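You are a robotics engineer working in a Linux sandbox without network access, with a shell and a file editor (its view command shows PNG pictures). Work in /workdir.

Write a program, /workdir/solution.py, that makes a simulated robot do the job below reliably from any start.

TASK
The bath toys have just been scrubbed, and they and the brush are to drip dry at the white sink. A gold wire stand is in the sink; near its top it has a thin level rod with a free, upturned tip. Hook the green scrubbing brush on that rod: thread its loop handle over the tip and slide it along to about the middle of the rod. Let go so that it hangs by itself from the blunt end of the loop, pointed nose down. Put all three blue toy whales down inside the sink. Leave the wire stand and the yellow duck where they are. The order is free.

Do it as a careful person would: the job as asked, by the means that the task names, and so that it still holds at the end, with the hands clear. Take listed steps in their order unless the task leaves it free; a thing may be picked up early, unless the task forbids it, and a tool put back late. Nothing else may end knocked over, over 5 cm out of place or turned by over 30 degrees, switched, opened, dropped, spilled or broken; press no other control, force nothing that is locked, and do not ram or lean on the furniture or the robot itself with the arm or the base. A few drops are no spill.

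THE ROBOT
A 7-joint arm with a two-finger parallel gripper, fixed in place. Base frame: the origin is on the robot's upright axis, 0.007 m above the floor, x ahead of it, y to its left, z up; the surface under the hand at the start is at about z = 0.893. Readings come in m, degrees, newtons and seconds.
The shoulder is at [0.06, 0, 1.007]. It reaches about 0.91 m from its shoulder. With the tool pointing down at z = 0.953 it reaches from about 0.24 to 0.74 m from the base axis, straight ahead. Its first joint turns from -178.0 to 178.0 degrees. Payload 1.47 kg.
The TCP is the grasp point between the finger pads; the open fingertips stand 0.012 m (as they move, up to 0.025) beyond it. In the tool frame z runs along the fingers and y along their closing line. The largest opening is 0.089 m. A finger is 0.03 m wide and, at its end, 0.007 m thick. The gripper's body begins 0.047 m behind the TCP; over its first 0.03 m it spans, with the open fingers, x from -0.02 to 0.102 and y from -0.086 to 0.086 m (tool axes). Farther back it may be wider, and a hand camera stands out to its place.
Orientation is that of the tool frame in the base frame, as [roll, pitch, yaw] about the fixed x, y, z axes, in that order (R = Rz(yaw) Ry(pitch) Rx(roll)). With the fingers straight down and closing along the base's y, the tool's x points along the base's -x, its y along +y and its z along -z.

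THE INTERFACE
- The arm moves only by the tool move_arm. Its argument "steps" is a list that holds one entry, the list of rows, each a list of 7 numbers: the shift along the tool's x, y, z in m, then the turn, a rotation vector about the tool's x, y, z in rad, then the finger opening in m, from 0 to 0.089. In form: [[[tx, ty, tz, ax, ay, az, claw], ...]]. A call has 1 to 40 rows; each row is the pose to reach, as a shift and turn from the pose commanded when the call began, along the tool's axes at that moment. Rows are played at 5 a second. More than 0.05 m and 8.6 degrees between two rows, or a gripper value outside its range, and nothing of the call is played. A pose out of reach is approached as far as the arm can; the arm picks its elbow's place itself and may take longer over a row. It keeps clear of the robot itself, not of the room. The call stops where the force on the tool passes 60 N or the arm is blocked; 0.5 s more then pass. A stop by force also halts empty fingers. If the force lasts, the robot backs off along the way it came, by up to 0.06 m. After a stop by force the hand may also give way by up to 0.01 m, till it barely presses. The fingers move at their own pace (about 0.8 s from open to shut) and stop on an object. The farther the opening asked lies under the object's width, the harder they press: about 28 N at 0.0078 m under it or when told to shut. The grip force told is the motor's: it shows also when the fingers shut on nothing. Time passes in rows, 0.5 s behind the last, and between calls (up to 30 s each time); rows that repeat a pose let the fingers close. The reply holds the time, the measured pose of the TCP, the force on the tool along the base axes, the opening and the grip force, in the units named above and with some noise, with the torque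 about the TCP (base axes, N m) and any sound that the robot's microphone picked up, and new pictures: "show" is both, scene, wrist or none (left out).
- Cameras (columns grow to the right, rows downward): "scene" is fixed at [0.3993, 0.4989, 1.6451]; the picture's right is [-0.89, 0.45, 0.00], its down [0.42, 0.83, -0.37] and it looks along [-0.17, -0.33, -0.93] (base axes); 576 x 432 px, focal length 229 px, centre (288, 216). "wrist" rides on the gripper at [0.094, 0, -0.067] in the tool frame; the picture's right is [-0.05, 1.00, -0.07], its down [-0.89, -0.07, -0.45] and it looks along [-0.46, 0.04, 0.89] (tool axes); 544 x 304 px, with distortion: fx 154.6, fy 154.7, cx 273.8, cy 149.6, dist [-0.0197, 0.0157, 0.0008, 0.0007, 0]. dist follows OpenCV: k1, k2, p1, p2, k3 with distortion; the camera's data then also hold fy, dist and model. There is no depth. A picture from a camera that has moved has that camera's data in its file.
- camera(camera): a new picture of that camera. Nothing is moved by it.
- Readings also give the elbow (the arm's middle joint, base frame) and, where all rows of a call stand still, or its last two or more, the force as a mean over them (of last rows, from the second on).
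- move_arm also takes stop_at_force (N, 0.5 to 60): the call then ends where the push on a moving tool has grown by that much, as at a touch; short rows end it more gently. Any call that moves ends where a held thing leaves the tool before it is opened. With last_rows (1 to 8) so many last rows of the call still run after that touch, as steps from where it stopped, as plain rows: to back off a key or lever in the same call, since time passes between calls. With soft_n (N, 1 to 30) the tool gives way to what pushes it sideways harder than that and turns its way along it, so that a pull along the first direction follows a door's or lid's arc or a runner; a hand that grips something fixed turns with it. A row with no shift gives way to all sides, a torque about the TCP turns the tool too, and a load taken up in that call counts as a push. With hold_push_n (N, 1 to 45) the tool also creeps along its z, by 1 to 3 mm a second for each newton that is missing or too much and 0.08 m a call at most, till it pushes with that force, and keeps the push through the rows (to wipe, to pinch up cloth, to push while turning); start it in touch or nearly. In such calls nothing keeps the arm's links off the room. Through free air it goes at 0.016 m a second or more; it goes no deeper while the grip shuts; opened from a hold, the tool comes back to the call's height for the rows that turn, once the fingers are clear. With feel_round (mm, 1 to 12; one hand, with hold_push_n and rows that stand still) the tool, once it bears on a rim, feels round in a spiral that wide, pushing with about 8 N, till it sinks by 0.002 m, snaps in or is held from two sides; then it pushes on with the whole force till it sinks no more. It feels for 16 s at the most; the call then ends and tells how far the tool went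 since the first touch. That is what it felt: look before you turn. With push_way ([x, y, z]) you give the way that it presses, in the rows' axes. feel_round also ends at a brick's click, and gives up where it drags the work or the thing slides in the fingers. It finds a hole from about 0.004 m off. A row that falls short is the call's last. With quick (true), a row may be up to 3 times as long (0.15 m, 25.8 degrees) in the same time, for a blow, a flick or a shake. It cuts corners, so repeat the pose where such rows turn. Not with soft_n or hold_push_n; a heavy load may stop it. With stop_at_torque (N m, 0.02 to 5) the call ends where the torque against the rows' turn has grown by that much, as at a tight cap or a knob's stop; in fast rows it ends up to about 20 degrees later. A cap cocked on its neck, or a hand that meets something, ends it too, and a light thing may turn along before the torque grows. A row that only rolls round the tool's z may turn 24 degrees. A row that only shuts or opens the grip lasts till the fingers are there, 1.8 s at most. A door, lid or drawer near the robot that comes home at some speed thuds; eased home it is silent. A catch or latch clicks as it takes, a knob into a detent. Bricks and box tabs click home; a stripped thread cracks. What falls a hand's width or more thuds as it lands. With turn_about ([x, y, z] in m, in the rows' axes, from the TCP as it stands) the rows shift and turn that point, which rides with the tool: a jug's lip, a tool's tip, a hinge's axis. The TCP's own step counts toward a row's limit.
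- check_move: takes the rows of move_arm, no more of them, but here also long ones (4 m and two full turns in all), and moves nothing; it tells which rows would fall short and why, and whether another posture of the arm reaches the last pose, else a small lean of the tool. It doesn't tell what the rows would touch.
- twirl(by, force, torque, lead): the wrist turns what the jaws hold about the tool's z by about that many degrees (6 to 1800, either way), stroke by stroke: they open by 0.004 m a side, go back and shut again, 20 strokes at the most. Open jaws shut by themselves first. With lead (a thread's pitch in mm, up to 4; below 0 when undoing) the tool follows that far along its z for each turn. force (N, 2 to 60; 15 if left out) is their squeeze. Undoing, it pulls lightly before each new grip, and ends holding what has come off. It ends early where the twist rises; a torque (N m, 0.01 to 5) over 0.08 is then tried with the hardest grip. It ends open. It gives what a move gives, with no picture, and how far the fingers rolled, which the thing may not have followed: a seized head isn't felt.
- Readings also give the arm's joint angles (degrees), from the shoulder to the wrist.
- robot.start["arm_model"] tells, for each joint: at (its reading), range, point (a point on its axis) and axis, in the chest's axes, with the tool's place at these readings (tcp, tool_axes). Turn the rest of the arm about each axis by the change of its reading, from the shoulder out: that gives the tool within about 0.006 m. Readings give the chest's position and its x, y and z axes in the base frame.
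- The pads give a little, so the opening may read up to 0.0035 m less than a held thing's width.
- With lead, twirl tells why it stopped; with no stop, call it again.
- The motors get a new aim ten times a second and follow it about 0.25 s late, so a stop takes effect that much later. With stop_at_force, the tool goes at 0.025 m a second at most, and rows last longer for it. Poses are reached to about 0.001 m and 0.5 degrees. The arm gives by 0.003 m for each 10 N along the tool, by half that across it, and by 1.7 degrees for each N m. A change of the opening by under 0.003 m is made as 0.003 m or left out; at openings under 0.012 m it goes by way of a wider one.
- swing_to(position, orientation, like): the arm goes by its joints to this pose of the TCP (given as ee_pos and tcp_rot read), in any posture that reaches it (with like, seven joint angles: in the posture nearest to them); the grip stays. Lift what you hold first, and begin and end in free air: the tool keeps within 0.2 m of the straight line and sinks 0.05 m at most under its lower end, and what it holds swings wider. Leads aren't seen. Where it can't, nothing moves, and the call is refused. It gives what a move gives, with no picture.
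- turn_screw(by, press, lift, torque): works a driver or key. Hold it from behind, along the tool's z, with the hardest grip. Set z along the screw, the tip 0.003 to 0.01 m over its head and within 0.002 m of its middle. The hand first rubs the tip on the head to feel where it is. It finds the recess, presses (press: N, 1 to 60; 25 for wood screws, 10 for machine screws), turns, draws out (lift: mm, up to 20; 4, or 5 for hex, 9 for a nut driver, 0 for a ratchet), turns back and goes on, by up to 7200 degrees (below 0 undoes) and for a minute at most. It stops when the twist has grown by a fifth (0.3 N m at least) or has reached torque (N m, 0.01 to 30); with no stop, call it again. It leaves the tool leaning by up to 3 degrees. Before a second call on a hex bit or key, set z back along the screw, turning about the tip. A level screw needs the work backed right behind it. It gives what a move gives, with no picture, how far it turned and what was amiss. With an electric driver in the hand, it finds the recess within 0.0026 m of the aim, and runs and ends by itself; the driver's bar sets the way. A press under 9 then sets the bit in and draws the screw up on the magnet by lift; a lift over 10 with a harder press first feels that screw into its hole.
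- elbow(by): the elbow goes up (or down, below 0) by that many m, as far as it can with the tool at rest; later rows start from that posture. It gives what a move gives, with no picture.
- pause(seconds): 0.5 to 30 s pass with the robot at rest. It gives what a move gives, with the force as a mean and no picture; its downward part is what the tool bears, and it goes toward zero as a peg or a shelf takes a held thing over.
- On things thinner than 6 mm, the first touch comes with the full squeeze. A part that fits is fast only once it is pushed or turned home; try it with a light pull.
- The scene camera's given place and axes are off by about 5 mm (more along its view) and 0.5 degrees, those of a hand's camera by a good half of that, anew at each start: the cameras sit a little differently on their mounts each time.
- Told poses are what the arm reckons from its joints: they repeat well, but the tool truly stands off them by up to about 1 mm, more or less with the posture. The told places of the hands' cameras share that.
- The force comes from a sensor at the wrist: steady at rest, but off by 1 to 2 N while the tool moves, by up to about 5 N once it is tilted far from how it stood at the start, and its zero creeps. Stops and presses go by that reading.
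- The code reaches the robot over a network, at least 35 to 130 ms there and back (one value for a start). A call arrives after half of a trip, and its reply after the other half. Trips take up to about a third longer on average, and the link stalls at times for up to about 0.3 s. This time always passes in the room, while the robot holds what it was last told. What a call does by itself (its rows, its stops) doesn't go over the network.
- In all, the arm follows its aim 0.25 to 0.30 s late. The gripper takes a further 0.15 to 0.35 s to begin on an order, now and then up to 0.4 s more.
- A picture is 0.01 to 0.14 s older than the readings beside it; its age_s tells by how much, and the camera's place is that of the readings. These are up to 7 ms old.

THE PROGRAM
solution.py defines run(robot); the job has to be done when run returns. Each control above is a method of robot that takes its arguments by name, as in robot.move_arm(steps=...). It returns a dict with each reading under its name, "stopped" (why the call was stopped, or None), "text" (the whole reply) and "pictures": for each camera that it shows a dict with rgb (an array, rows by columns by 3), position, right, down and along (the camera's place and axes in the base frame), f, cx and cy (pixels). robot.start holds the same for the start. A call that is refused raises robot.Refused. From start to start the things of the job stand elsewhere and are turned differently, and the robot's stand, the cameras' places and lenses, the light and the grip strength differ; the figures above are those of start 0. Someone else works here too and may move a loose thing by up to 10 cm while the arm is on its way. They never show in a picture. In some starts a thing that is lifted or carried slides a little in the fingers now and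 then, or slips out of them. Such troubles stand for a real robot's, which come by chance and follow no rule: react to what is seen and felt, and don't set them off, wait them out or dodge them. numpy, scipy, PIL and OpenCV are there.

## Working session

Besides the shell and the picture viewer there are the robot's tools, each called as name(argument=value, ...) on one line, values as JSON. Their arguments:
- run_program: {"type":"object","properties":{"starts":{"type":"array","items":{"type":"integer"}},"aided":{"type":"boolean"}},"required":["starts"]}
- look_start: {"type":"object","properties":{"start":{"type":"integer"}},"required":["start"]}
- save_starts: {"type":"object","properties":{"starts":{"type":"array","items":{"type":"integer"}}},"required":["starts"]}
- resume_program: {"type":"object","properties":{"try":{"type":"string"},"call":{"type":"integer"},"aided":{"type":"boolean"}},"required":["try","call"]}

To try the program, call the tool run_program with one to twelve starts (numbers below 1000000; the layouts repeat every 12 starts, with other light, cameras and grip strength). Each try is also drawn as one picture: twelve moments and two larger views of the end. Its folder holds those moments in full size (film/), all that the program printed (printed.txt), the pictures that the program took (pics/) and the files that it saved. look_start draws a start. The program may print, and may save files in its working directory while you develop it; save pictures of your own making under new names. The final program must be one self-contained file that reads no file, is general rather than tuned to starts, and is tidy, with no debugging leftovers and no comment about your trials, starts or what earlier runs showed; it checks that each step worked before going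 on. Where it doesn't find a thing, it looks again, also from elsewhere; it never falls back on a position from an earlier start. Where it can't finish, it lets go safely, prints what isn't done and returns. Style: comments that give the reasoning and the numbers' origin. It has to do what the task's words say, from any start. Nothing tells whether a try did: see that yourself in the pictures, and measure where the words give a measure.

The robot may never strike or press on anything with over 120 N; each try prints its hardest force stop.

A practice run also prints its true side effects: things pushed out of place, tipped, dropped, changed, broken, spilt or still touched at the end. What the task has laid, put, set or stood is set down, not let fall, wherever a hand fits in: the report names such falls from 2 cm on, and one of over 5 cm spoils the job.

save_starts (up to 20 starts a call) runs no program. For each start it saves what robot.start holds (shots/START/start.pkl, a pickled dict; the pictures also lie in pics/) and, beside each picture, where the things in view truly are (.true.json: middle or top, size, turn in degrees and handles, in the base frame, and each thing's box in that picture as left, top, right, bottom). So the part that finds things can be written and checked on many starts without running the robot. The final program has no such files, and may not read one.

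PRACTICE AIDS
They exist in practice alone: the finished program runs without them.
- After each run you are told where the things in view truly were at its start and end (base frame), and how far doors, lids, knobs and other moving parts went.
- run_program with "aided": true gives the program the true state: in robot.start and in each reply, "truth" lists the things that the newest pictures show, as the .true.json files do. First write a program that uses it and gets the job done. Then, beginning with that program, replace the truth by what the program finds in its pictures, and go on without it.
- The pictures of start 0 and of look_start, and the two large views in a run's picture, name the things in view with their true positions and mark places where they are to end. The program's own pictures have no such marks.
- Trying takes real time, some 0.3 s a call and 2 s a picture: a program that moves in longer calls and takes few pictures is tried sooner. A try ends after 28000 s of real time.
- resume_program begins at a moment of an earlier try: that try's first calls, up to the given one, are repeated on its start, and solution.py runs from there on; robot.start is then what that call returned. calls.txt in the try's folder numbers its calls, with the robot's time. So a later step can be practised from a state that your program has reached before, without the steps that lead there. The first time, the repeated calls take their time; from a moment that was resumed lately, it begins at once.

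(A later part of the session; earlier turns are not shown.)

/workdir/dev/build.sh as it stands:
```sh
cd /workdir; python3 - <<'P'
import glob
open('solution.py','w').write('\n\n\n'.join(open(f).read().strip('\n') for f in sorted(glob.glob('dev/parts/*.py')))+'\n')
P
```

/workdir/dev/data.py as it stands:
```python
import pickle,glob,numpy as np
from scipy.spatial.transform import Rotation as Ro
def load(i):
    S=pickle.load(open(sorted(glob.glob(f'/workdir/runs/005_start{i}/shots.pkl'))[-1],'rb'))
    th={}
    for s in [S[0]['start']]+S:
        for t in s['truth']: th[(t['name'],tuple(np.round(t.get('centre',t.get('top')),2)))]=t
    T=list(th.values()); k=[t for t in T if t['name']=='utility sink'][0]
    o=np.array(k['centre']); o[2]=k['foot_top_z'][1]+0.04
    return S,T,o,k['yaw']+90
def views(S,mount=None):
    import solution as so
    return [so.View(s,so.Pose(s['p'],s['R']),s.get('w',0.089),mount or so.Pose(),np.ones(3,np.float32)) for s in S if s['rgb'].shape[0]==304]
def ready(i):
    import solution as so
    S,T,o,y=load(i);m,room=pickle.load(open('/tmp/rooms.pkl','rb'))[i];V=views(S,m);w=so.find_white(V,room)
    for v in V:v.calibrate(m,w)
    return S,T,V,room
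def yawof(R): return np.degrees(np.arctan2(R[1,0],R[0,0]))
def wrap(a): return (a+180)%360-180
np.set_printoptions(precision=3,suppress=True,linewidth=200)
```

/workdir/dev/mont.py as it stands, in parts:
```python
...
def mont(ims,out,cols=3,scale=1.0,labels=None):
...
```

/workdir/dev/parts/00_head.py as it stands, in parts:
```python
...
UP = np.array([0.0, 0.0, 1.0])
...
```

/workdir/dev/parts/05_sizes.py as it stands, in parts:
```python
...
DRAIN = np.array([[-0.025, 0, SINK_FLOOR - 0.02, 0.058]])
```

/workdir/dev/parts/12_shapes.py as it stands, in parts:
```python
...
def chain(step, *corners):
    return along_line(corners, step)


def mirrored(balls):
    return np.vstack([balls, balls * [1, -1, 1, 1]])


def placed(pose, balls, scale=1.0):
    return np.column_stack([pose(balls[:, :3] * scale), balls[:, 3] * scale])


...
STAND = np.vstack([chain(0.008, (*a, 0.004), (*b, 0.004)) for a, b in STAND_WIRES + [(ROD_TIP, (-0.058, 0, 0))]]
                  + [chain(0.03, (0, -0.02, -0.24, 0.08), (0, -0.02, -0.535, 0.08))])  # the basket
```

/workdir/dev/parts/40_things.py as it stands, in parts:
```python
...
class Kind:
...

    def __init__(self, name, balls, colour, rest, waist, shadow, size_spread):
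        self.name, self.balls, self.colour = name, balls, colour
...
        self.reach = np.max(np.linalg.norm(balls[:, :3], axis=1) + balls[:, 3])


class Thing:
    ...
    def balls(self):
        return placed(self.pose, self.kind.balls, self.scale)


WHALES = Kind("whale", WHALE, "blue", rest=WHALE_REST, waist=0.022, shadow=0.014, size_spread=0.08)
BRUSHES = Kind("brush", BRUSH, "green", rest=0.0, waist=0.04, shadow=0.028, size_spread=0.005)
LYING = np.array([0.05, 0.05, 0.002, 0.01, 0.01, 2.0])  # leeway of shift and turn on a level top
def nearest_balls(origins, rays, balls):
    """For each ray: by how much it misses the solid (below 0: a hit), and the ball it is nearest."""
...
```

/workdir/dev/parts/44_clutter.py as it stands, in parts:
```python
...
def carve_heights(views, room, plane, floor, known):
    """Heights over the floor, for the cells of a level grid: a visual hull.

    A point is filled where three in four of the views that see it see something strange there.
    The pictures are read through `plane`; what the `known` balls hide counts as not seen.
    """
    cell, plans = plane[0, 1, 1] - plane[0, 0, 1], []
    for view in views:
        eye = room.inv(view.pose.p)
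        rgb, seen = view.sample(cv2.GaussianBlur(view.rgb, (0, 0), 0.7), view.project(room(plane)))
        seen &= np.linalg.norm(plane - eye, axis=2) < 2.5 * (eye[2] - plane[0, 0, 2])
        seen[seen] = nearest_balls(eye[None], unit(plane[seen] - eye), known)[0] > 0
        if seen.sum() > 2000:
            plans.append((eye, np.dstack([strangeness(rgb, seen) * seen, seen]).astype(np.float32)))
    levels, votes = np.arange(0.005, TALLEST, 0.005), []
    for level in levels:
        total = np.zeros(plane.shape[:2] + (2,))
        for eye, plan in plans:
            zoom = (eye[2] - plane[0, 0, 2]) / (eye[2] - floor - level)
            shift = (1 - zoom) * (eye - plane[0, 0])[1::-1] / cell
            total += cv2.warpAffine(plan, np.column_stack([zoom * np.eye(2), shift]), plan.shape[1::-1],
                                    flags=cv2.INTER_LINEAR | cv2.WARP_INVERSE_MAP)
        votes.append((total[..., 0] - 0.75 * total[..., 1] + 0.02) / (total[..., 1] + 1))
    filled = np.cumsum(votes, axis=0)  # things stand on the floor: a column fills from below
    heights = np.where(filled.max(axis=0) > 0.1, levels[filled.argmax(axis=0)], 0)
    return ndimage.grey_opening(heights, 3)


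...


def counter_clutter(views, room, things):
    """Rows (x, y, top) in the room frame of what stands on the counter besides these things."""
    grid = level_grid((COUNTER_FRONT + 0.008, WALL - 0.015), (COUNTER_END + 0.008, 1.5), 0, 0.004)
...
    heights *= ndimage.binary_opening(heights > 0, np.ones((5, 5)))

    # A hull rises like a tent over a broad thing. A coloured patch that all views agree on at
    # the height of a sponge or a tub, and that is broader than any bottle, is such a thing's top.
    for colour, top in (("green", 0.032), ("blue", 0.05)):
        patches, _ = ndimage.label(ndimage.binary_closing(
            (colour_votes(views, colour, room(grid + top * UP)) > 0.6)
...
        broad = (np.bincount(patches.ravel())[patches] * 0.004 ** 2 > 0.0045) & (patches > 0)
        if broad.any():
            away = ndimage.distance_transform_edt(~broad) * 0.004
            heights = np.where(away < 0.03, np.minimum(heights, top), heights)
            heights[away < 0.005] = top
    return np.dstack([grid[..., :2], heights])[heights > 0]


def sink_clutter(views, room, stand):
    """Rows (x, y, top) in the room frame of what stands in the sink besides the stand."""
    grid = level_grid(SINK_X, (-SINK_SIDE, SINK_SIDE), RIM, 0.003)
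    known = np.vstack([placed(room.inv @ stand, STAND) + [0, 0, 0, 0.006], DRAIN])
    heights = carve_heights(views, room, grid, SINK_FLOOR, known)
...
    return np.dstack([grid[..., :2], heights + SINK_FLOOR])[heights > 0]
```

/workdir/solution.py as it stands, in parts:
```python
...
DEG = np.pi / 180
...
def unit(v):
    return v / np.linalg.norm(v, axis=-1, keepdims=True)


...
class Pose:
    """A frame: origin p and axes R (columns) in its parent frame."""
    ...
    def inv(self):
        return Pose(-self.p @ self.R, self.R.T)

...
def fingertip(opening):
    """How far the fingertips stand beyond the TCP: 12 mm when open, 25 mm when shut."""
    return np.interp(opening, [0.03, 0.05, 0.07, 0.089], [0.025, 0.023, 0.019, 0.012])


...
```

View /workdir/v/m.png

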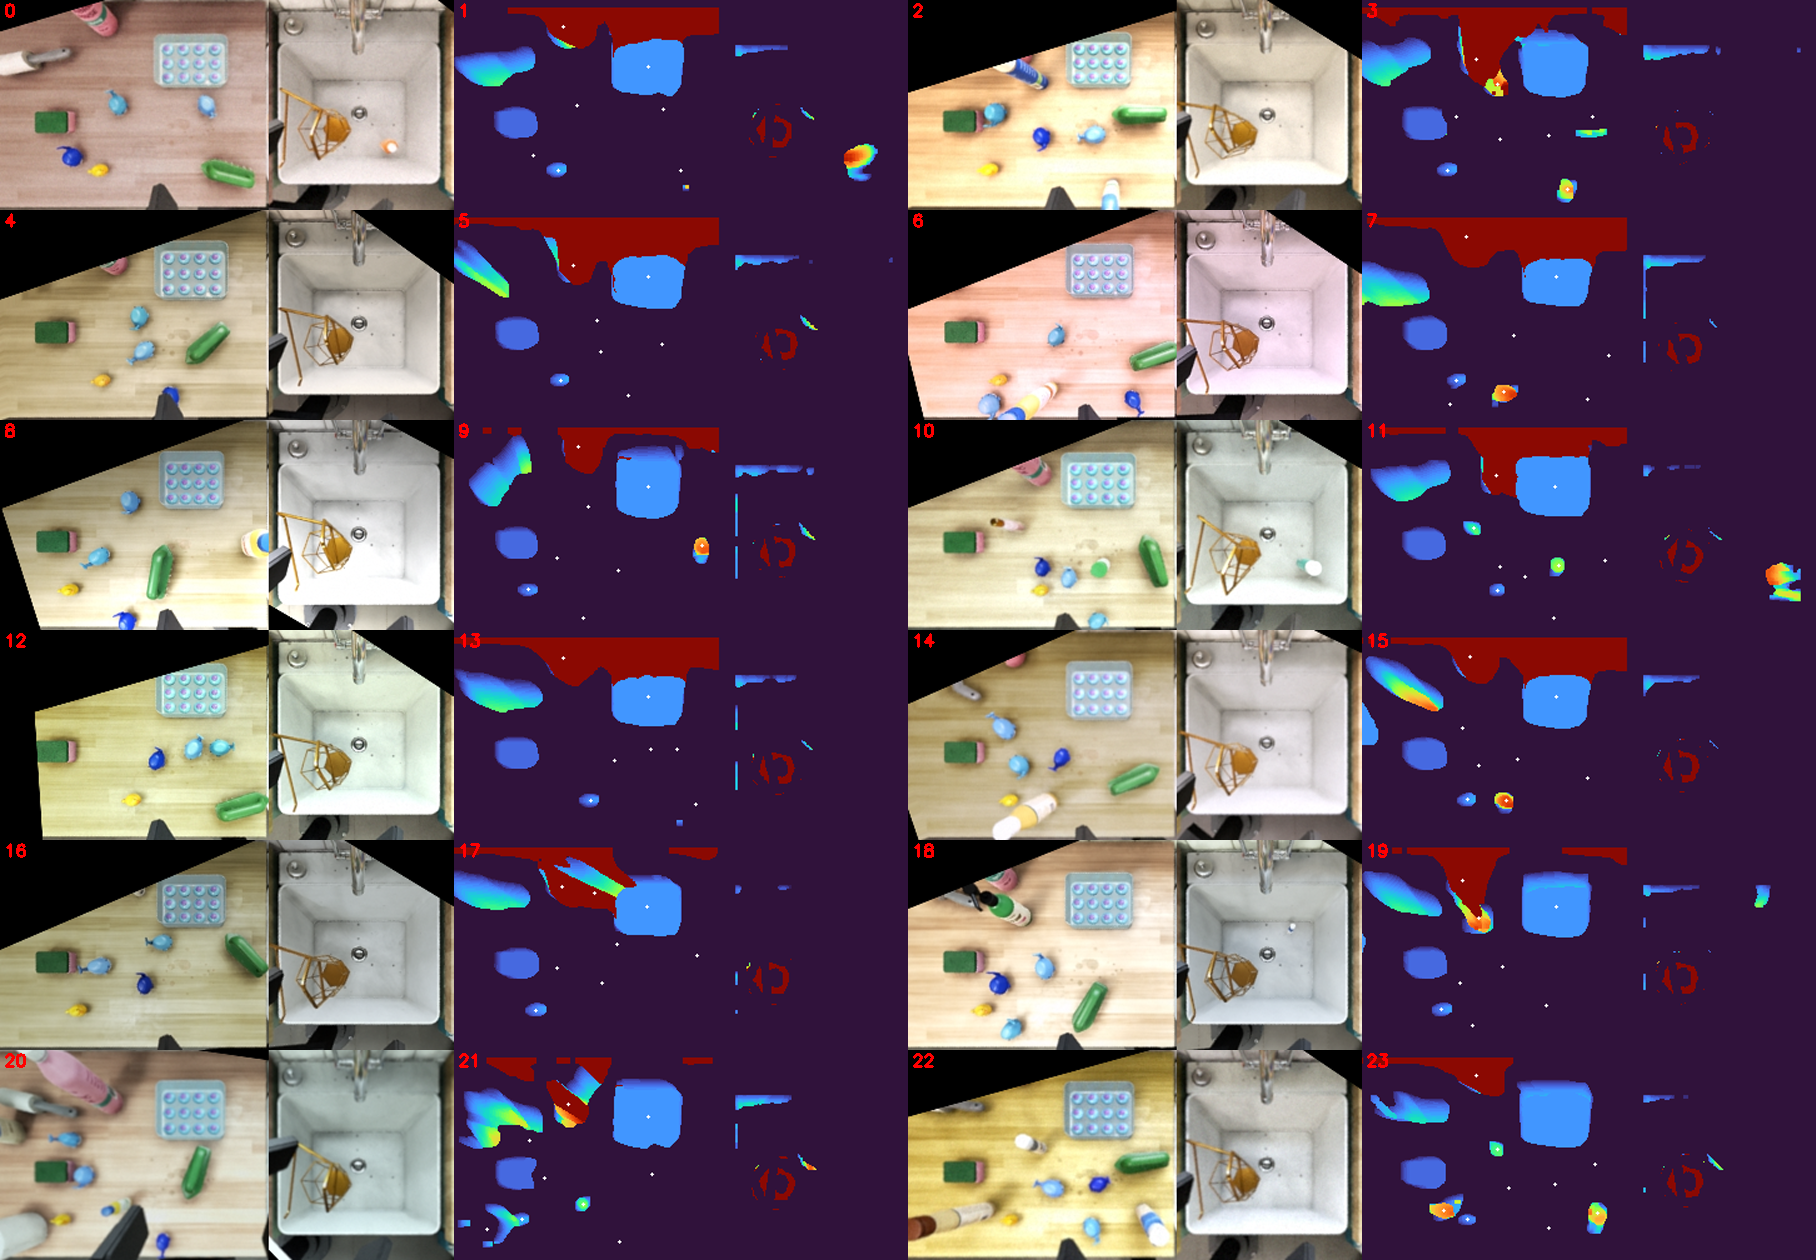

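```bash
cd /workdir; python3 - <<'P'
s=open('dev/parts/44_clutter.py').read()
a=s.index("def beside");b=s.index("def counter_clutter")
s=s[:a]+'''def footprint(grid, balls, margin):
    """The cells of a level grid that lie under the balls or within the margin beside them."""
    cells = grid.reshape(-1, 3)
    return (nearest_balls(cells, UP[None], balls)[0] < margin).reshape(grid.shape[:2])


'''+s[b:]
s=s.replace('''    known = np.vstack([t.balls for t in things] + [np.zeros((6, 4))])
    heights = carve_heights(views, room, grid, 0, known[::2] + [0, 0, 0, 0.004])
    heights[beside(grid, placed(room.inv, known)) < 0.014] = 0
''','''    known = np.vstack([placed(room.inv, t.balls[::2]) for t in things] + [DRAIN])
    heights = carve_heights(views, room, grid, 0, known + [0, 0, 0, 0.004])
    for thing in things:
        heights[footprint(grid, placed(room.inv, thing.balls), thing.kind.shadow)] = 0
''')
s=s.replace("& (beside(grid, placed(room.inv, known)) > 0.006), iterations=2))","& ~footprint(grid, known, 0.006), iterations=2))")
s=s.replace('''np.vstack([placed(stand, STAND) + [0, 0, 0, 0.006], placed(room, DRAIN)])''','''np.vstack([placed(room.inv @ stand, STAND) + [0, 0, 0, 0.006], DRAIN])''')
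s=s.replace('''    heights[beside(grid, placed(room.inv, known)) < 0.005] = 0
''','''    heights *= ndimage.binary_opening((heights > 0) & ~footprint(grid, known, 0.012), np.ones((6, 6)))
''').replace("placed(room.inv, known))[0] > 0","known)[0] > 0")
open('dev/parts/44_clutter.py','w').write(s)
s=open('dev/parts/40_things.py').read()
s=s.replace("rest, waist, size_spread):","rest, waist, shadow, size_spread):").replace("self.rest, self.waist, self.size_spread = rest, waist, size_spread","self.rest, self.waist, self.shadow, self.size_spread = rest, waist, shadow, size_spread")
s=s.replace("waist=0.022,","waist=0.022, shadow=0.014,").replace("waist=0.04,","waist=0.04, shadow=0.028,")
open('dev/parts/40_things.py','w').write(s)
P
sh dev/build.sh
python3 dev/t_hull.py 0 1 5 6 9 10 >/dev/null; cp v/m.png v/h.png; grep -E '^(go|swing)' runs/007_start6/printed.txt | cut -c1-200; ls runs/007_start6/film; grep -h -A12 '"tap spout"' shots/*/*.true.json shots/*/*/*.true.json 2>/dev/null | grep -o '"now": [-0-9.]*' | sort | uniq -c
```

```text
go [ 0.346  -0.1837  1.3   ] err [ 0.0001 -0.0002  0.0008] 0.1 None [-33.2, -8.2, 0.4, 67.2, 0.1, 120.9, 147.3] [0.0689, -0.005, 1.3052] [0.4, 0.0, 0.4] 0.0889 1.1
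swing [0.] [ -4. -13.  32.  89. -34. 109.  93.] [-3.5, -12.7, 32.3, 88.3, -34.1, 108.8, 92.7] None [-0.1, 0.0, 0.0] 0.0889
go [0.4246 0.0692 1.075 ] err [ 0.0003 -0.0001 -0.0007] 0.47 None [-1.4, -19.4, 30.4, 123.0, -29.6, 84.0, 108.1] [0.006, 0.0281, 1.2981] [0.5, 0.4, -0.2] 0.0601 4.5
go [0.4246 0.0692 1.035 ] err [ 0.0008 -0.0002  0.001 ] 0.3 None [-1.3, -18.2, 30.9, 127.9, -30.5, 79.3, 111.2] [0.0121, 0.028, 1.299] [0.1, 0.0, 0.1] 0.0601 5.3
go [0.4106 0.1212 1.075 ] err [-0.0005 -0.0003 -0.0009] 0.31 None [0.6, -15.8, 36.2, 118.6, -28.2, 89.1, 113.9] [0.021, 0.031, 1.3] [-0.1, 0.2, -0.1] 0.0601 6.4
go [0.4106 0.1212 1.035 ] err [0.0001 0.0005 0.    ] 0.4 None [0.7, -14.0, 36.7, 123.0, -28.5, 84.9, 117.3] [0.0289, 0.031, 1.3009] [-0.5, -0.2, 0.3] 0.0601 7.3
go [0.3996 0.1622 1.075 ] err [ 0.0001 -0.0013  0.0002] 0.4 None [2.1, -11.1, 40.9, 113.6, -28.2, 93.9, 119.5] [0.0409, 0.034, 1.3022] [0.0, 0.0, 0.1] 0.0601 8.3
go [0.3996 0.1622 1.035 ] err [-0.      0.0014  0.0005] 0.25 None [2.4, -9.1, 41.7, 118.0, -28.8, 89.7, 123.2] [0.0509, 0.035, 1.303] [0.3, -0.2, -0.2] 0.0601 9.3
go [0.3996 0.1622 0.995 ] err [ 0.0002 -0.0001 -0.001 ] 0.42 None [2.4, -7.2, 41.8, 122.9, -29.5, 84.4, 126.9] [0.0611, 0.0351, 1.303] [-0.1, 0.2, -0.3] 0.0601 10.6
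go [0.3998 0.1621 0.994 ] err [-0.0001  0.      0.0002] 0.0 None [2.4, -7.3, 41.8, 123.0, -29.5, 84.3, 126.9] [0.06, 0.0351, 1.303] [-0.1, 0.0, 0.4] 0.0261 12.0
go [0.3997 0.1621 1.1942] err [-0.0006 -0.0007 -0.0001] 0.21 None [2.0, -7.5, 42.2, 91.8, -31.6, 111.3, 111.0] [0.059, 0.0349, 1.3032] [0.1, 0.0, -1.4] 0.0261 14.0
swing [0.] [ -2. -37.   8. 138. -47.  75. -89.] [-1.5, -36.9, 7.2, 137.3, -46.4, 75.3, -88.9] None [0.0, 0.3, -1.3] 0.0261
go [ 0.4065 -0.1753  1.0744] err [-0.0003 -0.0006 -0.0006] 0.49 None [-4.9, -34.0, 1.1, 143.8, -54.1, 63.8, -85.0] [-0.0599, 0.011, 1.2791] [0.0, 0.2, -1.2] 0.0261 21.0
go [ 0.4696 -0.1596  1.0744] err [ 0.0002 -0.      0.0005] 0.41 None [-4.5, -20.8, 3.5, 133.1, -54.0, 63.9, -81.7] [0.005, 0.0079, 1.3001] [-0.2, 0.0, -1.1] 0.0261 24.3
go [ 0.5278 -0.1451  1.0744] err [ 0.0007  0.0004 -0.0005] 0.45 None [-3.9, -8.8, 5.3, 121.4, -53.4, 66.1, -79.9] [0.067, 0.0041, 1.305] [0.0, 0.0, -0.9] 0.0261 27.3
go [ 0.5278 -0.1451  1.0484] err [-0.0005 -0.0008  0.0005] 0.2 None [-4.2, -8.1, 5.2, 124.5, -55.6, 63.4, -76.7] [0.0712, 0.0041, 1.3038] [-0.1, 0.4, -0.9] 0.0261 30.2
go [ 0.5278 -0.1451  1.0464] err [0.0003 0.0005 0.0005] 0.22 None [-4.1, -7.8, 5.3, 124.6, -55.8, 63.4, -76.2] [0.0722, 0.004, 1.3039] [0.1, -0.7, 0.2] 0.0261 32.0
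go [ 0.5278 -0.1451  1.0444] err [-0.0001  0.0004  0.0024] 0.48 stopped in row 1: the force on the tool changed by as much as was asked; the commanded pose now lies on the row's line, as far along as 
go [ 0.5278 -0.1451  1.0424] err [0.0005 0.0004 0.0046] 0.28 stopped in row 1: the force on the tool changed by as much as was asked; the commanded pose now lies on the row's line, as far along as the
go [ 0.5278 -0.1451  1.0414] err [-0.0002 -0.0001  0.0052] 0.41 stopped in row 2: the force on the tool changed by as much as was asked; the commanded pose now lies on the row's line, as far along as 
go [ 0.5276 -0.1452  1.0466] err [-0.0003  0.0008  0.0002] 0.1 None [-4.0, -7.8, 5.4, 124.6, -55.9, 63.8, -75.6] [0.0732, 0.0039, 1.3043] [0.0, 0.1, 0.1] 0.0601 41.0
go [ 0.5127 -0.0846  1.0979] err [0.0005 0.0002 0.0006] 0.19 None [0.3, -11.1, 10.5, 119.6, -50.4, 75.1, -77.7] [0.054, 0.0101, 1.3041] [0.2, -0.1, -0.3] 0.0601 42.9
go [ 0.5132 -0.0844  1.2185] err [ 0.0006 -0.001  -0.0004] 0.43 None [0.6, -10.3, 11.1, 101.1, -48.2, 87.6, -90.9] [0.0581, 0.0099, 1.304] [0.1, -0.2, -0.1] 0.0601 44.4
swing [0.] [ 33.  34.  -0.  40.   0. 105.  59.] [32.4, 34.3, 2.4, 40.6, -1.6, 105.1, 60.1] None [0.2, 0.0, 0.3] 0.0601
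go [0.5568 0.3275 0.987 ] err [-0.      0.0003  0.0004] 0.17 None [31.5, 24.4, 2.6, 81.3, -1.3, 74.4, 60.3] [0.2031, 0.0898, 1.252] [0.3, 0.4, -0.2] 0.0753 49.7
go [0.5568 0.3275 0.987 ] err [0.0002 0.0004 0.0002] 0.54 None [31.2, 24.3, 2.8, 81.6, -0.8, 74.0, 59.5] [0.2031, 0.089, 1.2529] [0.5, 0.3, -0.3] 0.0753 50.5
go [0.5568 0.3275 0.937 ] err [ 0.0002 -0.0007 -0.0003] 0.22 None [31.3, 25.5, 2.6, 88.0, -1.4, 66.4, 60.3] [0.2071, 0.092, 1.2491] [0.3, 0.3, 0.4] 0.0753 51.8
go [0.5568 0.3275 0.937 ] err [-0.0004  0.0005 -0.0001] 0.33 None [31.4, 25.8, 2.6, 87.4, -1.3, 67.1, 60.4] [0.208, 0.0929, 1.2479] [0.0, 0.4, 0.4] 0.0445 53.1
go [0.5568 0.3275 1.117 ] err [-0.     -0.0008 -0.0005] 0.1 None [31.8, 30.0, 2.8, 51.2, -1.4, 98.8, 60.1] [0.2218, 0.103, 1.2341] [-0.2, -0.1, 0.0] 0.0445 54.9
swing [0.] [ 14. -19.   3.  90.  -5.  90.  16.] [12.9, -19.4, 3.5, 90.0, -4.4, 90.3, 15.5] None [0.2, 0.1, 0.4] 0.0445
swing [0.] [-46.  -7.  -1.  84.   2.  83.  -7.] [-44.4, -7.0, -2.2, 84.0, 2.0, 83.3, -6.8] None [0.0, 0.0, 0.0] 0.0445
swing [0.] [-40.  51.   0.  35.  -0.  93. -40.] [-39.6, 50.4, 0.5, 36.9, -0.5, 92.6, -39.3] None [0.3, 0.2, -0.3] 0.0445
go [ 0.58 -0.43  0.64] err [-0.0012  0.0007 -0.0007] 0.2 None [-39.8, 69.6, 0.2, 62.8, -0.1, 47.7, -39.6] [0.285, -0.1871, 1.0601] [-0.1, 0.4, -0.1] 0.0441 64.2
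go [ 0.58 -0.43  0.56] err [0.0006 0.0007 0.0271] 0.32 stopped in row 13: the force on the tool changed by as much as was asked; the commanded pose now lies on the row's line, as far along as the tool
go [ 0.5806 -0.4293  0.5871] err [-0.0011 -0.0007  0.0001] 0.1 None [-39.8, 78.5, 0.3, 55.0, -0.1, 46.7, -39.7] [0.289, -0.19, 1.0139] [0.2, 0.1, 0.0] 0.0749 69.6
go [ 0.5795 -0.43    0.6872] err [-0.0014  0.0013 -0.0028] 0.22 None [-39.8, 63.4, 0.3, 66.4, -0.1, 50.6, -39.7] [0.279, -0.1828, 1.0909] [0.3, -0.1, -0.4] 0.0749 70.8
go [ 0.5781 -0.4287  0.9844] err [0.0016 0.0003 0.0014] 0.3 None [-39.4, 48.6, -0.1, 42.4, 0.0, 89.2, -39.5] [0.2563, -0.162, 1.161] [0.2, -0.1, 0.3] 0.0749 73.8
00_0s.png
01_5s.png
02_20s.png
03_27s.png
04_33s.png
05_38s.png
06_43s.png
07_48s.png
08_53s.png
09_59s.png
10_70s.png
11_74s.png
      4 "now": 0.0
```

View /workdir/runs/007_start6/film.png

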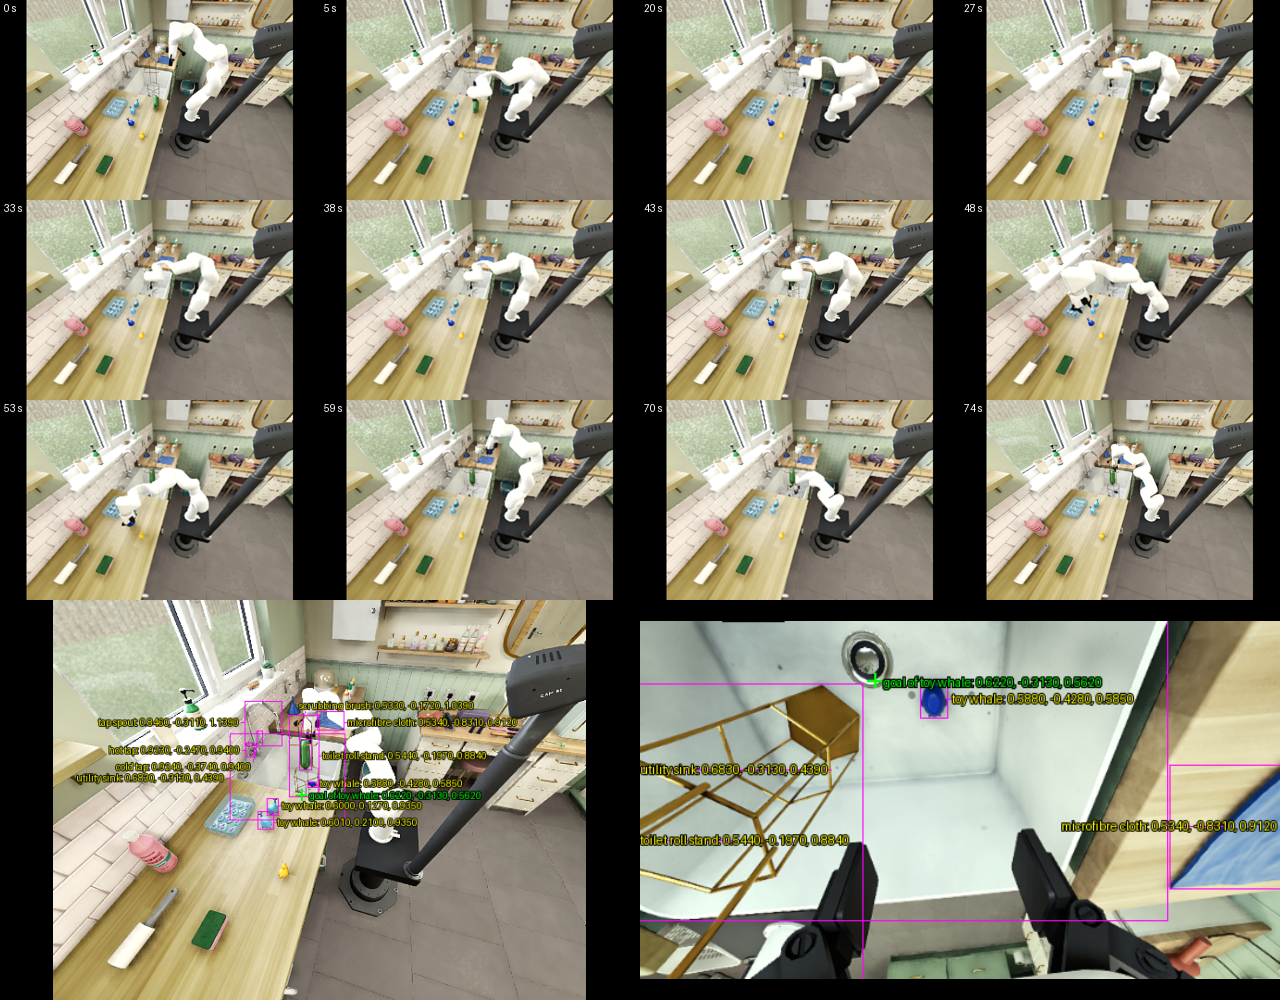

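```bash
cd /workdir
cat > dev/parts/50_arm.py <<'P'
# ---------------------------------------------------------------- the arm's model

class Arm:
    """Kinematics and bulk of arm and hand. Postures come in batches: rows of 7 joint angles."""

    def __init__(self, start, camera):
        model = start["arm_model"]
        chest = Pose(start["chest position"], np.transpose(start["chest axes"]))
        self.at = np.radians(model["at"])
        # Close to a joint's end the arm swings its elbow round to go on; 8 degrees keep it from that.
        self.low, self.high = (np.radians(model["range"]) + [8 * DEG, -8 * DEG]).T
        self.points = chest(np.vstack([model["point"], model["tcp"]]))
        self.axes = unit(np.array(model["axis"]) @ chest.R.T)
        self.tool = Rotation.from_matrix(chest.R @ np.transpose(model["tool_axes"])).as_matrix()
        self.shoulder, self.camera = self.points[0], camera

    def forward(self, q):
        """The TCP, the tool's axes, and a point and the axis of every joint."""
        q = np.atleast_2d(q)
        R, place = np.tile(np.eye(3), (len(q), 1, 1)), self.shoulder
        points, axes = np.empty((2, len(q), 7, 3))
        for j, axis in enumerate(self.axes):
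            points[:, j], axes[:, j] = place, R @ axis
            angle, cross = (q[:, j] - self.at[j])[:, None, None], np.cross(np.eye(3), axis)
            R = R @ (np.eye(3) + np.sin(angle) * cross + (1 - np.cos(angle)) * (cross @ cross))
            place = place + R @ (self.points[j + 1] - self.points[j])
        return place, R @ self.tool, points, axes

    def pose(self, q):
        p, R, _, _ = self.forward(q)
        return Pose(p[0], R[0])

    def solve(self, p, R, q, rounds=30):
        """The postures near `q` that bring the tool to these poses, and which of them get there."""
        q = np.array(np.atleast_2d(q), float)
        for _ in range(rounds):
            tcp, tool, points, axes = self.forward(q)
            miss = np.hstack([p - tcp, 0.3 * Rotation.from_matrix(R @ tool.transpose(0, 2, 1)).as_rotvec()])
            J = np.concatenate([np.cross(axes, tcp[:, None] - points), 0.3 * axes], axis=2)
            step = (J @ np.linalg.solve(J.transpose(0, 2, 1) @ J + 2e-4 * np.eye(6), miss[..., None]))[..., 0]
            step /= np.maximum(1, np.abs(step).max(axis=1, keepdims=True) / 0.4)
            q = np.clip(q + step, self.low, self.high)
            q[:, 3] = np.maximum(q[:, 3], STRAIGHT_ELBOW)
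        return q, np.linalg.norm(miss, axis=1) < 0.001

    def seeds(self, p, R, swivel):
        """Elbow-up postures that face these poses, the elbow swung aside by `swivel`."""
        heading = np.arctan2(*(p - self.shoulder).T[1::-1])
        q = np.radians([0, 0, 0, 100, 0, 80, 0]) + np.outer(heading, [1, 0, 0, 0, 0, 0, 0])
        q += np.outer(swivel, [1, 0, -1, 0, 0, 0, 0])
        twist = self.forward(q)[1].transpose(0, 2, 1) @ R
        q[:, 6] = np.arctan2(twist[:, 1, 0] - twist[:, 0, 1], twist[:, 0, 0] + twist[:, 1, 1])
        return q

    def hand(self, opening):
        """The balls of fingers, gripper body and camera, in the tool frame."""
        y, z = opening / 2, fingertip(opening)
        finger = [chain(0.012, (x, y + 0.0035, z - 0.005, 0.005), (x, y + 0.006, z - 0.038, 0.008))
                  for x in (-0.01, 0, 0.01)]
        link = chain(0.018, (0, y + 0.009, z - 0.053, 0.015), (0, y + 0.024, -0.052, 0.02))
        body = [chain(0.03, (x, 0.033, -0.072, 0.027), (x, 0.02, -0.13, 0.029)) for x in (-0.013, 0.013)]
        camera = chain(0.025, (*self.camera((0, 0, -0.014)), 0.027), (0.04, 0, -0.125, 0.025))
        return np.vstack([mirrored(np.vstack(finger + [link] + body)), camera])

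    def bulk(self, q, hand):
        """The balls of the arm's links and of `hand` in each posture: centres and radii."""
        tcp, tool, points, axes = self.forward(q)
        joint, along, ahead, across, aside, radius = LINKS.T
        links = (points[:, joint.astype(int)] + ahead[:, None] * axes[:, along.astype(int)]
                 + aside[:, None] * axes[:, across.astype(int)])
        carried = tcp[:, None] + hand[:, :3] @ tool.transpose(0, 2, 1)
        return np.concatenate([links, carried], axis=1), np.r_[radius, hand[:, 3]]
P
cat >> dev/parts/12_shapes.py <<'P'

# The arm's links. A row says: start at this joint (0 to 6), go along this joint's axis so far,
# then along that joint's axis so far, and put a ball of this radius there.
LINKS = np.array(
    [(2, 2, ahead, 3, 0, 0.055) for ahead in (-0.16, -0.11, -0.06)]
    + [(3, 3, aside, 3, 0, 0.055) for aside in (-0.04, 0.04)]
    + [(4, 4, ahead, 5, 0, 0.046) for ahead in (-0.29, -0.255, -0.22, -0.185, -0.15, -0.115)]
    + [(4, 4, ahead, 5, aside, 0.042) for ahead in (-0.075, -0.038, 0) for aside in (-0.03, 0.03)]
    + [(6, 6, ahead, 5, 0, 0.044) for ahead in (-0.09, -0.055, -0.02)])
STRAIGHT_ELBOW = 31 * DEG  # the arm is at full stretch where the fourth joint reads 23 degrees
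P
sh dev/build.sh
cat > dev/t_arm.py <<'P'
import sys,time;sys.path[:0]=['dev','.']
from data import *;from mont import mont
from solution import *
ims=[]
L=[(s,s['pictures']['scene'],s['joint angles']) for s in (pickle.load(open(f'shots/{i}/start.pkl','rb')) for i in (0,1,3,5))]
for s,pic,q in L:
    w=s['pictures']['wrist'];tool=Pose(s['ee_pos'],Ro.from_euler('xyz',s['tcp_rot'],degrees=True).as_matrix())
    arm=Arm(s,tool.inv@Pose(w['position'],np.column_stack([w[k] for k in('right','down','along')])))
    C,r=arm.bulk(np.radians(q),arm.hand(0.089));B=np.c_[C[0],r]
    cam=Pose(pic['position'],np.column_stack([pic[k] for k in('right','down','along')]));k=3
    im=cv2.resize(pic['rgb'][:,:,::-1],None,fx=k,fy=k,interpolation=cv2.INTER_CUBIC)
    c=cam.inv(B[:,:3]);px=(c[:,:2]/c[:,2:]*pic['f']+[pic['cx'],pic['cy']])*k;m=((px.min(0)+px.max(0))/2).astype(int);x0,y0=np.maximum(m-[330,260],0)
    u,v=np.meshgrid(np.arange(x0,x0+660),np.arange(y0,y0+520));d=unit(np.stack([((u+.5)/k-pic['cx'])/pic['f'],((v+.5)/k-pic['cy'])/pic['f'],u*0+1],-1))@cam.R.T
    M=(nearest_balls(cam.p[None],d.reshape(-1,3),B)[0]<0).reshape(u.shape).astype(np.uint8);im=im[y0:y0+520,x0:x0+660].copy();M=M[:im.shape[0],:im.shape[1]]
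    im[M!=cv2.erode(M,np.ones((3,3)))]=(0,0,255);ims.append(im)
print(len(B));mont(ims,'v/m.png',2,1.3)
P
python3 dev/t_arm.py
```

```text
66
```

View /workdir/v/m.png

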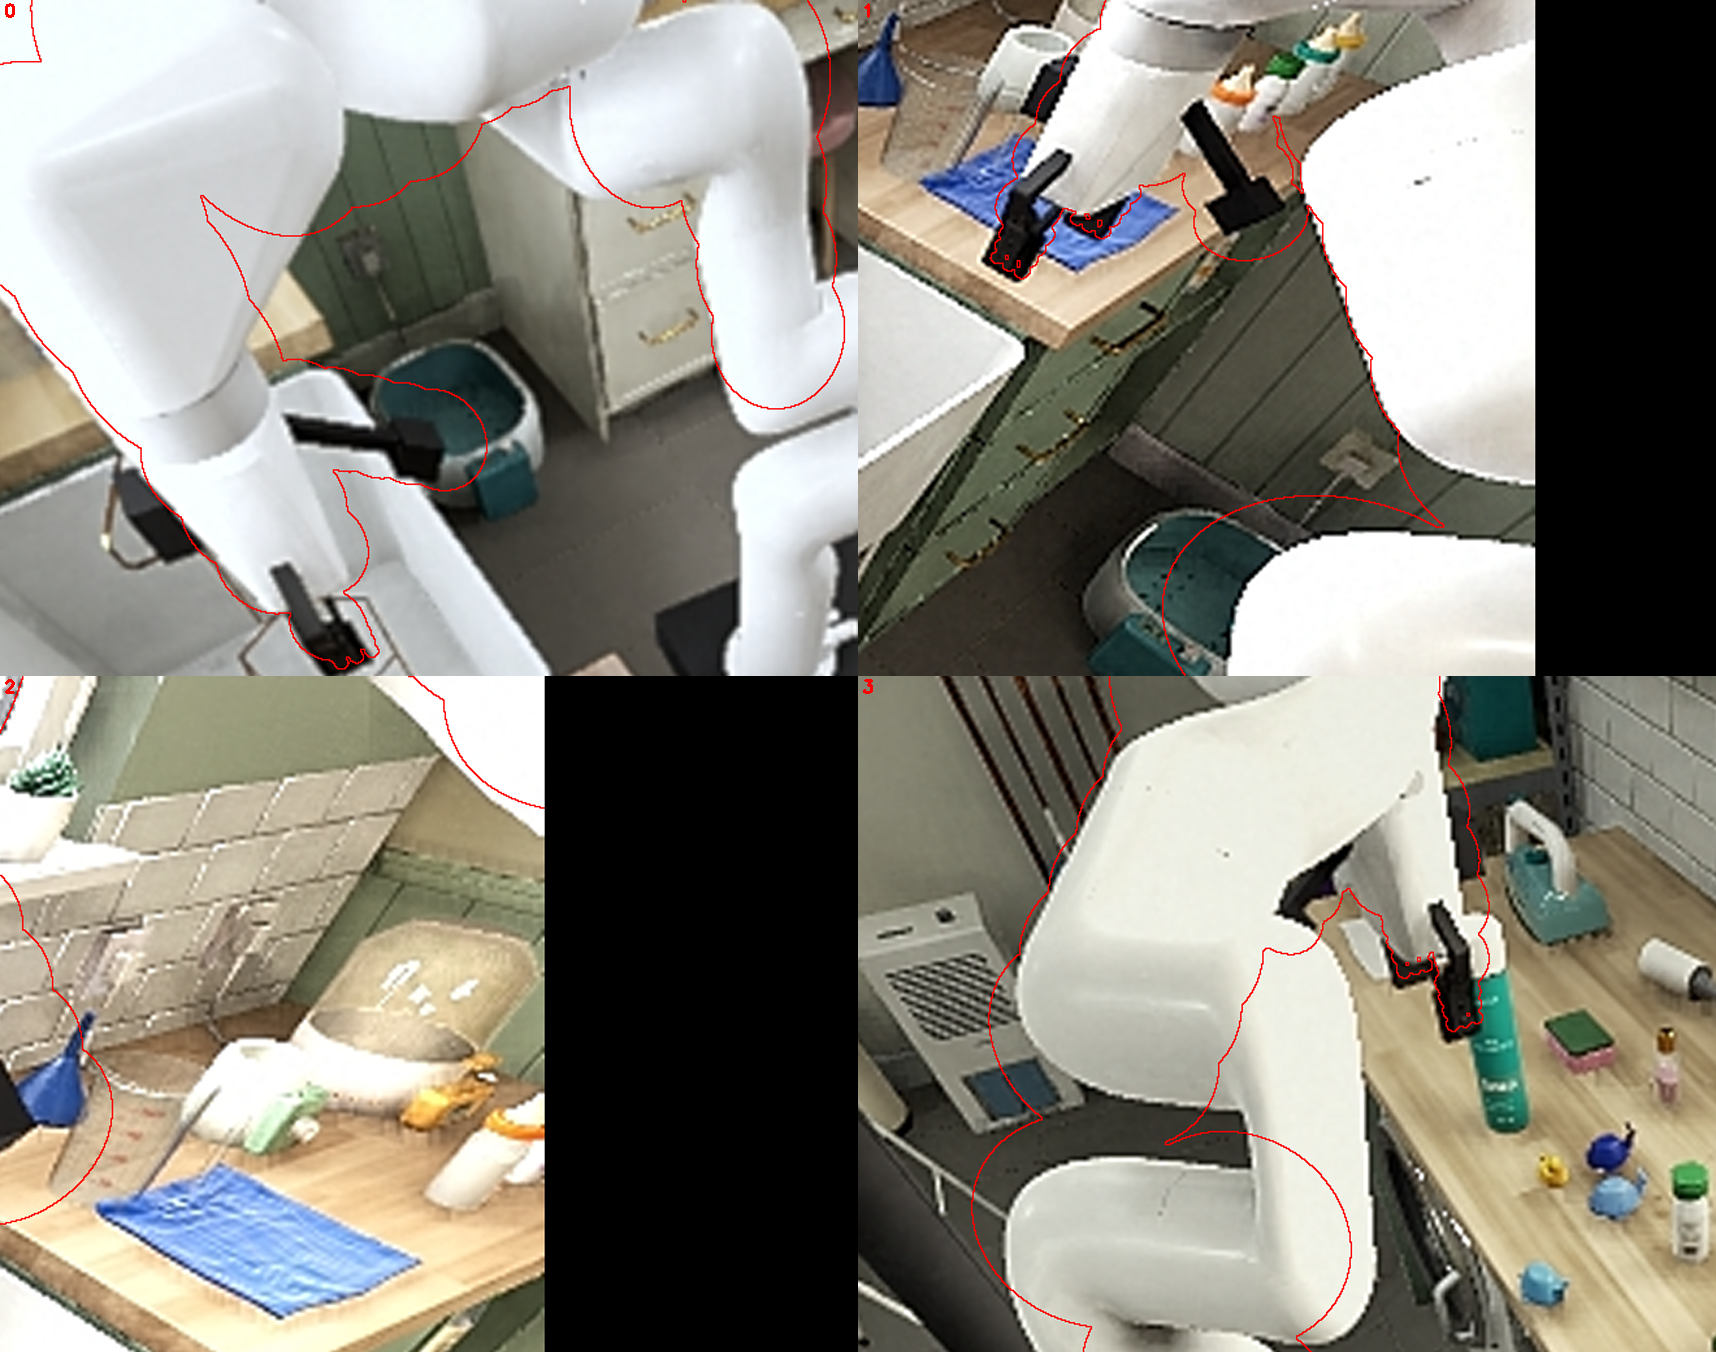

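```bash
cd /workdir; python3 - <<'P'
s=open('dev/parts/12_shapes.py').read()
a=s.index("LINKS = ");b=s.index("STRAIGHT_ELBOW")
s=s[:a]+'''LINKS = np.array(
    [(2, 2, ahead, 3, aside, 0.052) for ahead, aside in ((-0.17, 0), (-0.11, 0), (-0.06, 0.035))]
    + [(3, 3, aside, 3, 0, 0.05) for aside in (-0.02, 0.02, 0.06)]
    + [(4, 4, ahead, 3, aside, 0.045) for ahead, aside in (
        (-0.3, 0.06), (-0.26, 0.05), (-0.22, 0.04), (-0.22, 0), (-0.185, 0), (-0.15, 0), (-0.115, 0))]
    + [(4, 4, ahead, 5, aside, 0.042) for ahead, aside in (
        (-0.11, -0.04), (-0.075, -0.05), (-0.038, -0.05), (0, -0.05), (0, -0.01), (0, 0.03))]
    + [(6, 6, ahead, 5, aside, 0.044) for ahead, aside in ((-0.09, 0.02), (-0.055, 0.005), (-0.02, 0))])
'''+s[b:]
open('dev/parts/12_shapes.py','w').write(s)
s=open('dev/parts/50_arm.py').read()
s=s.replace("(*self.camera((0, 0, -0.014)), 0.027), (0.04, 0, -0.125, 0.025))","(*self.camera((0, 0, -0.012)), 0.023), (0.04, 0, -0.13, 0.015))").replace("body)), camera])","body)), camera, (-0.048, 0, -0.115, 0.03)])")
open('dev/parts/50_arm.py','w').write(s)
s=open('dev/t_arm.py').read()
s=s.replace("(0,1,3,5))]","(0,5,6,8))]\nL+=[(L[2][0],x,x['q']) for x in pickle.load(open('runs/007_start6/shots.pkl','rb')) if x['rgb'].shape[0]>400][1:]").replace(";k=3",";k=2").replace("'v/m.png',2,1.3","'v/m.png',3,0.95")
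open('dev/t_arm.py','w').write(s)
P
sh dev/build.sh; python3 dev/t_arm.py
```

```text
70
```

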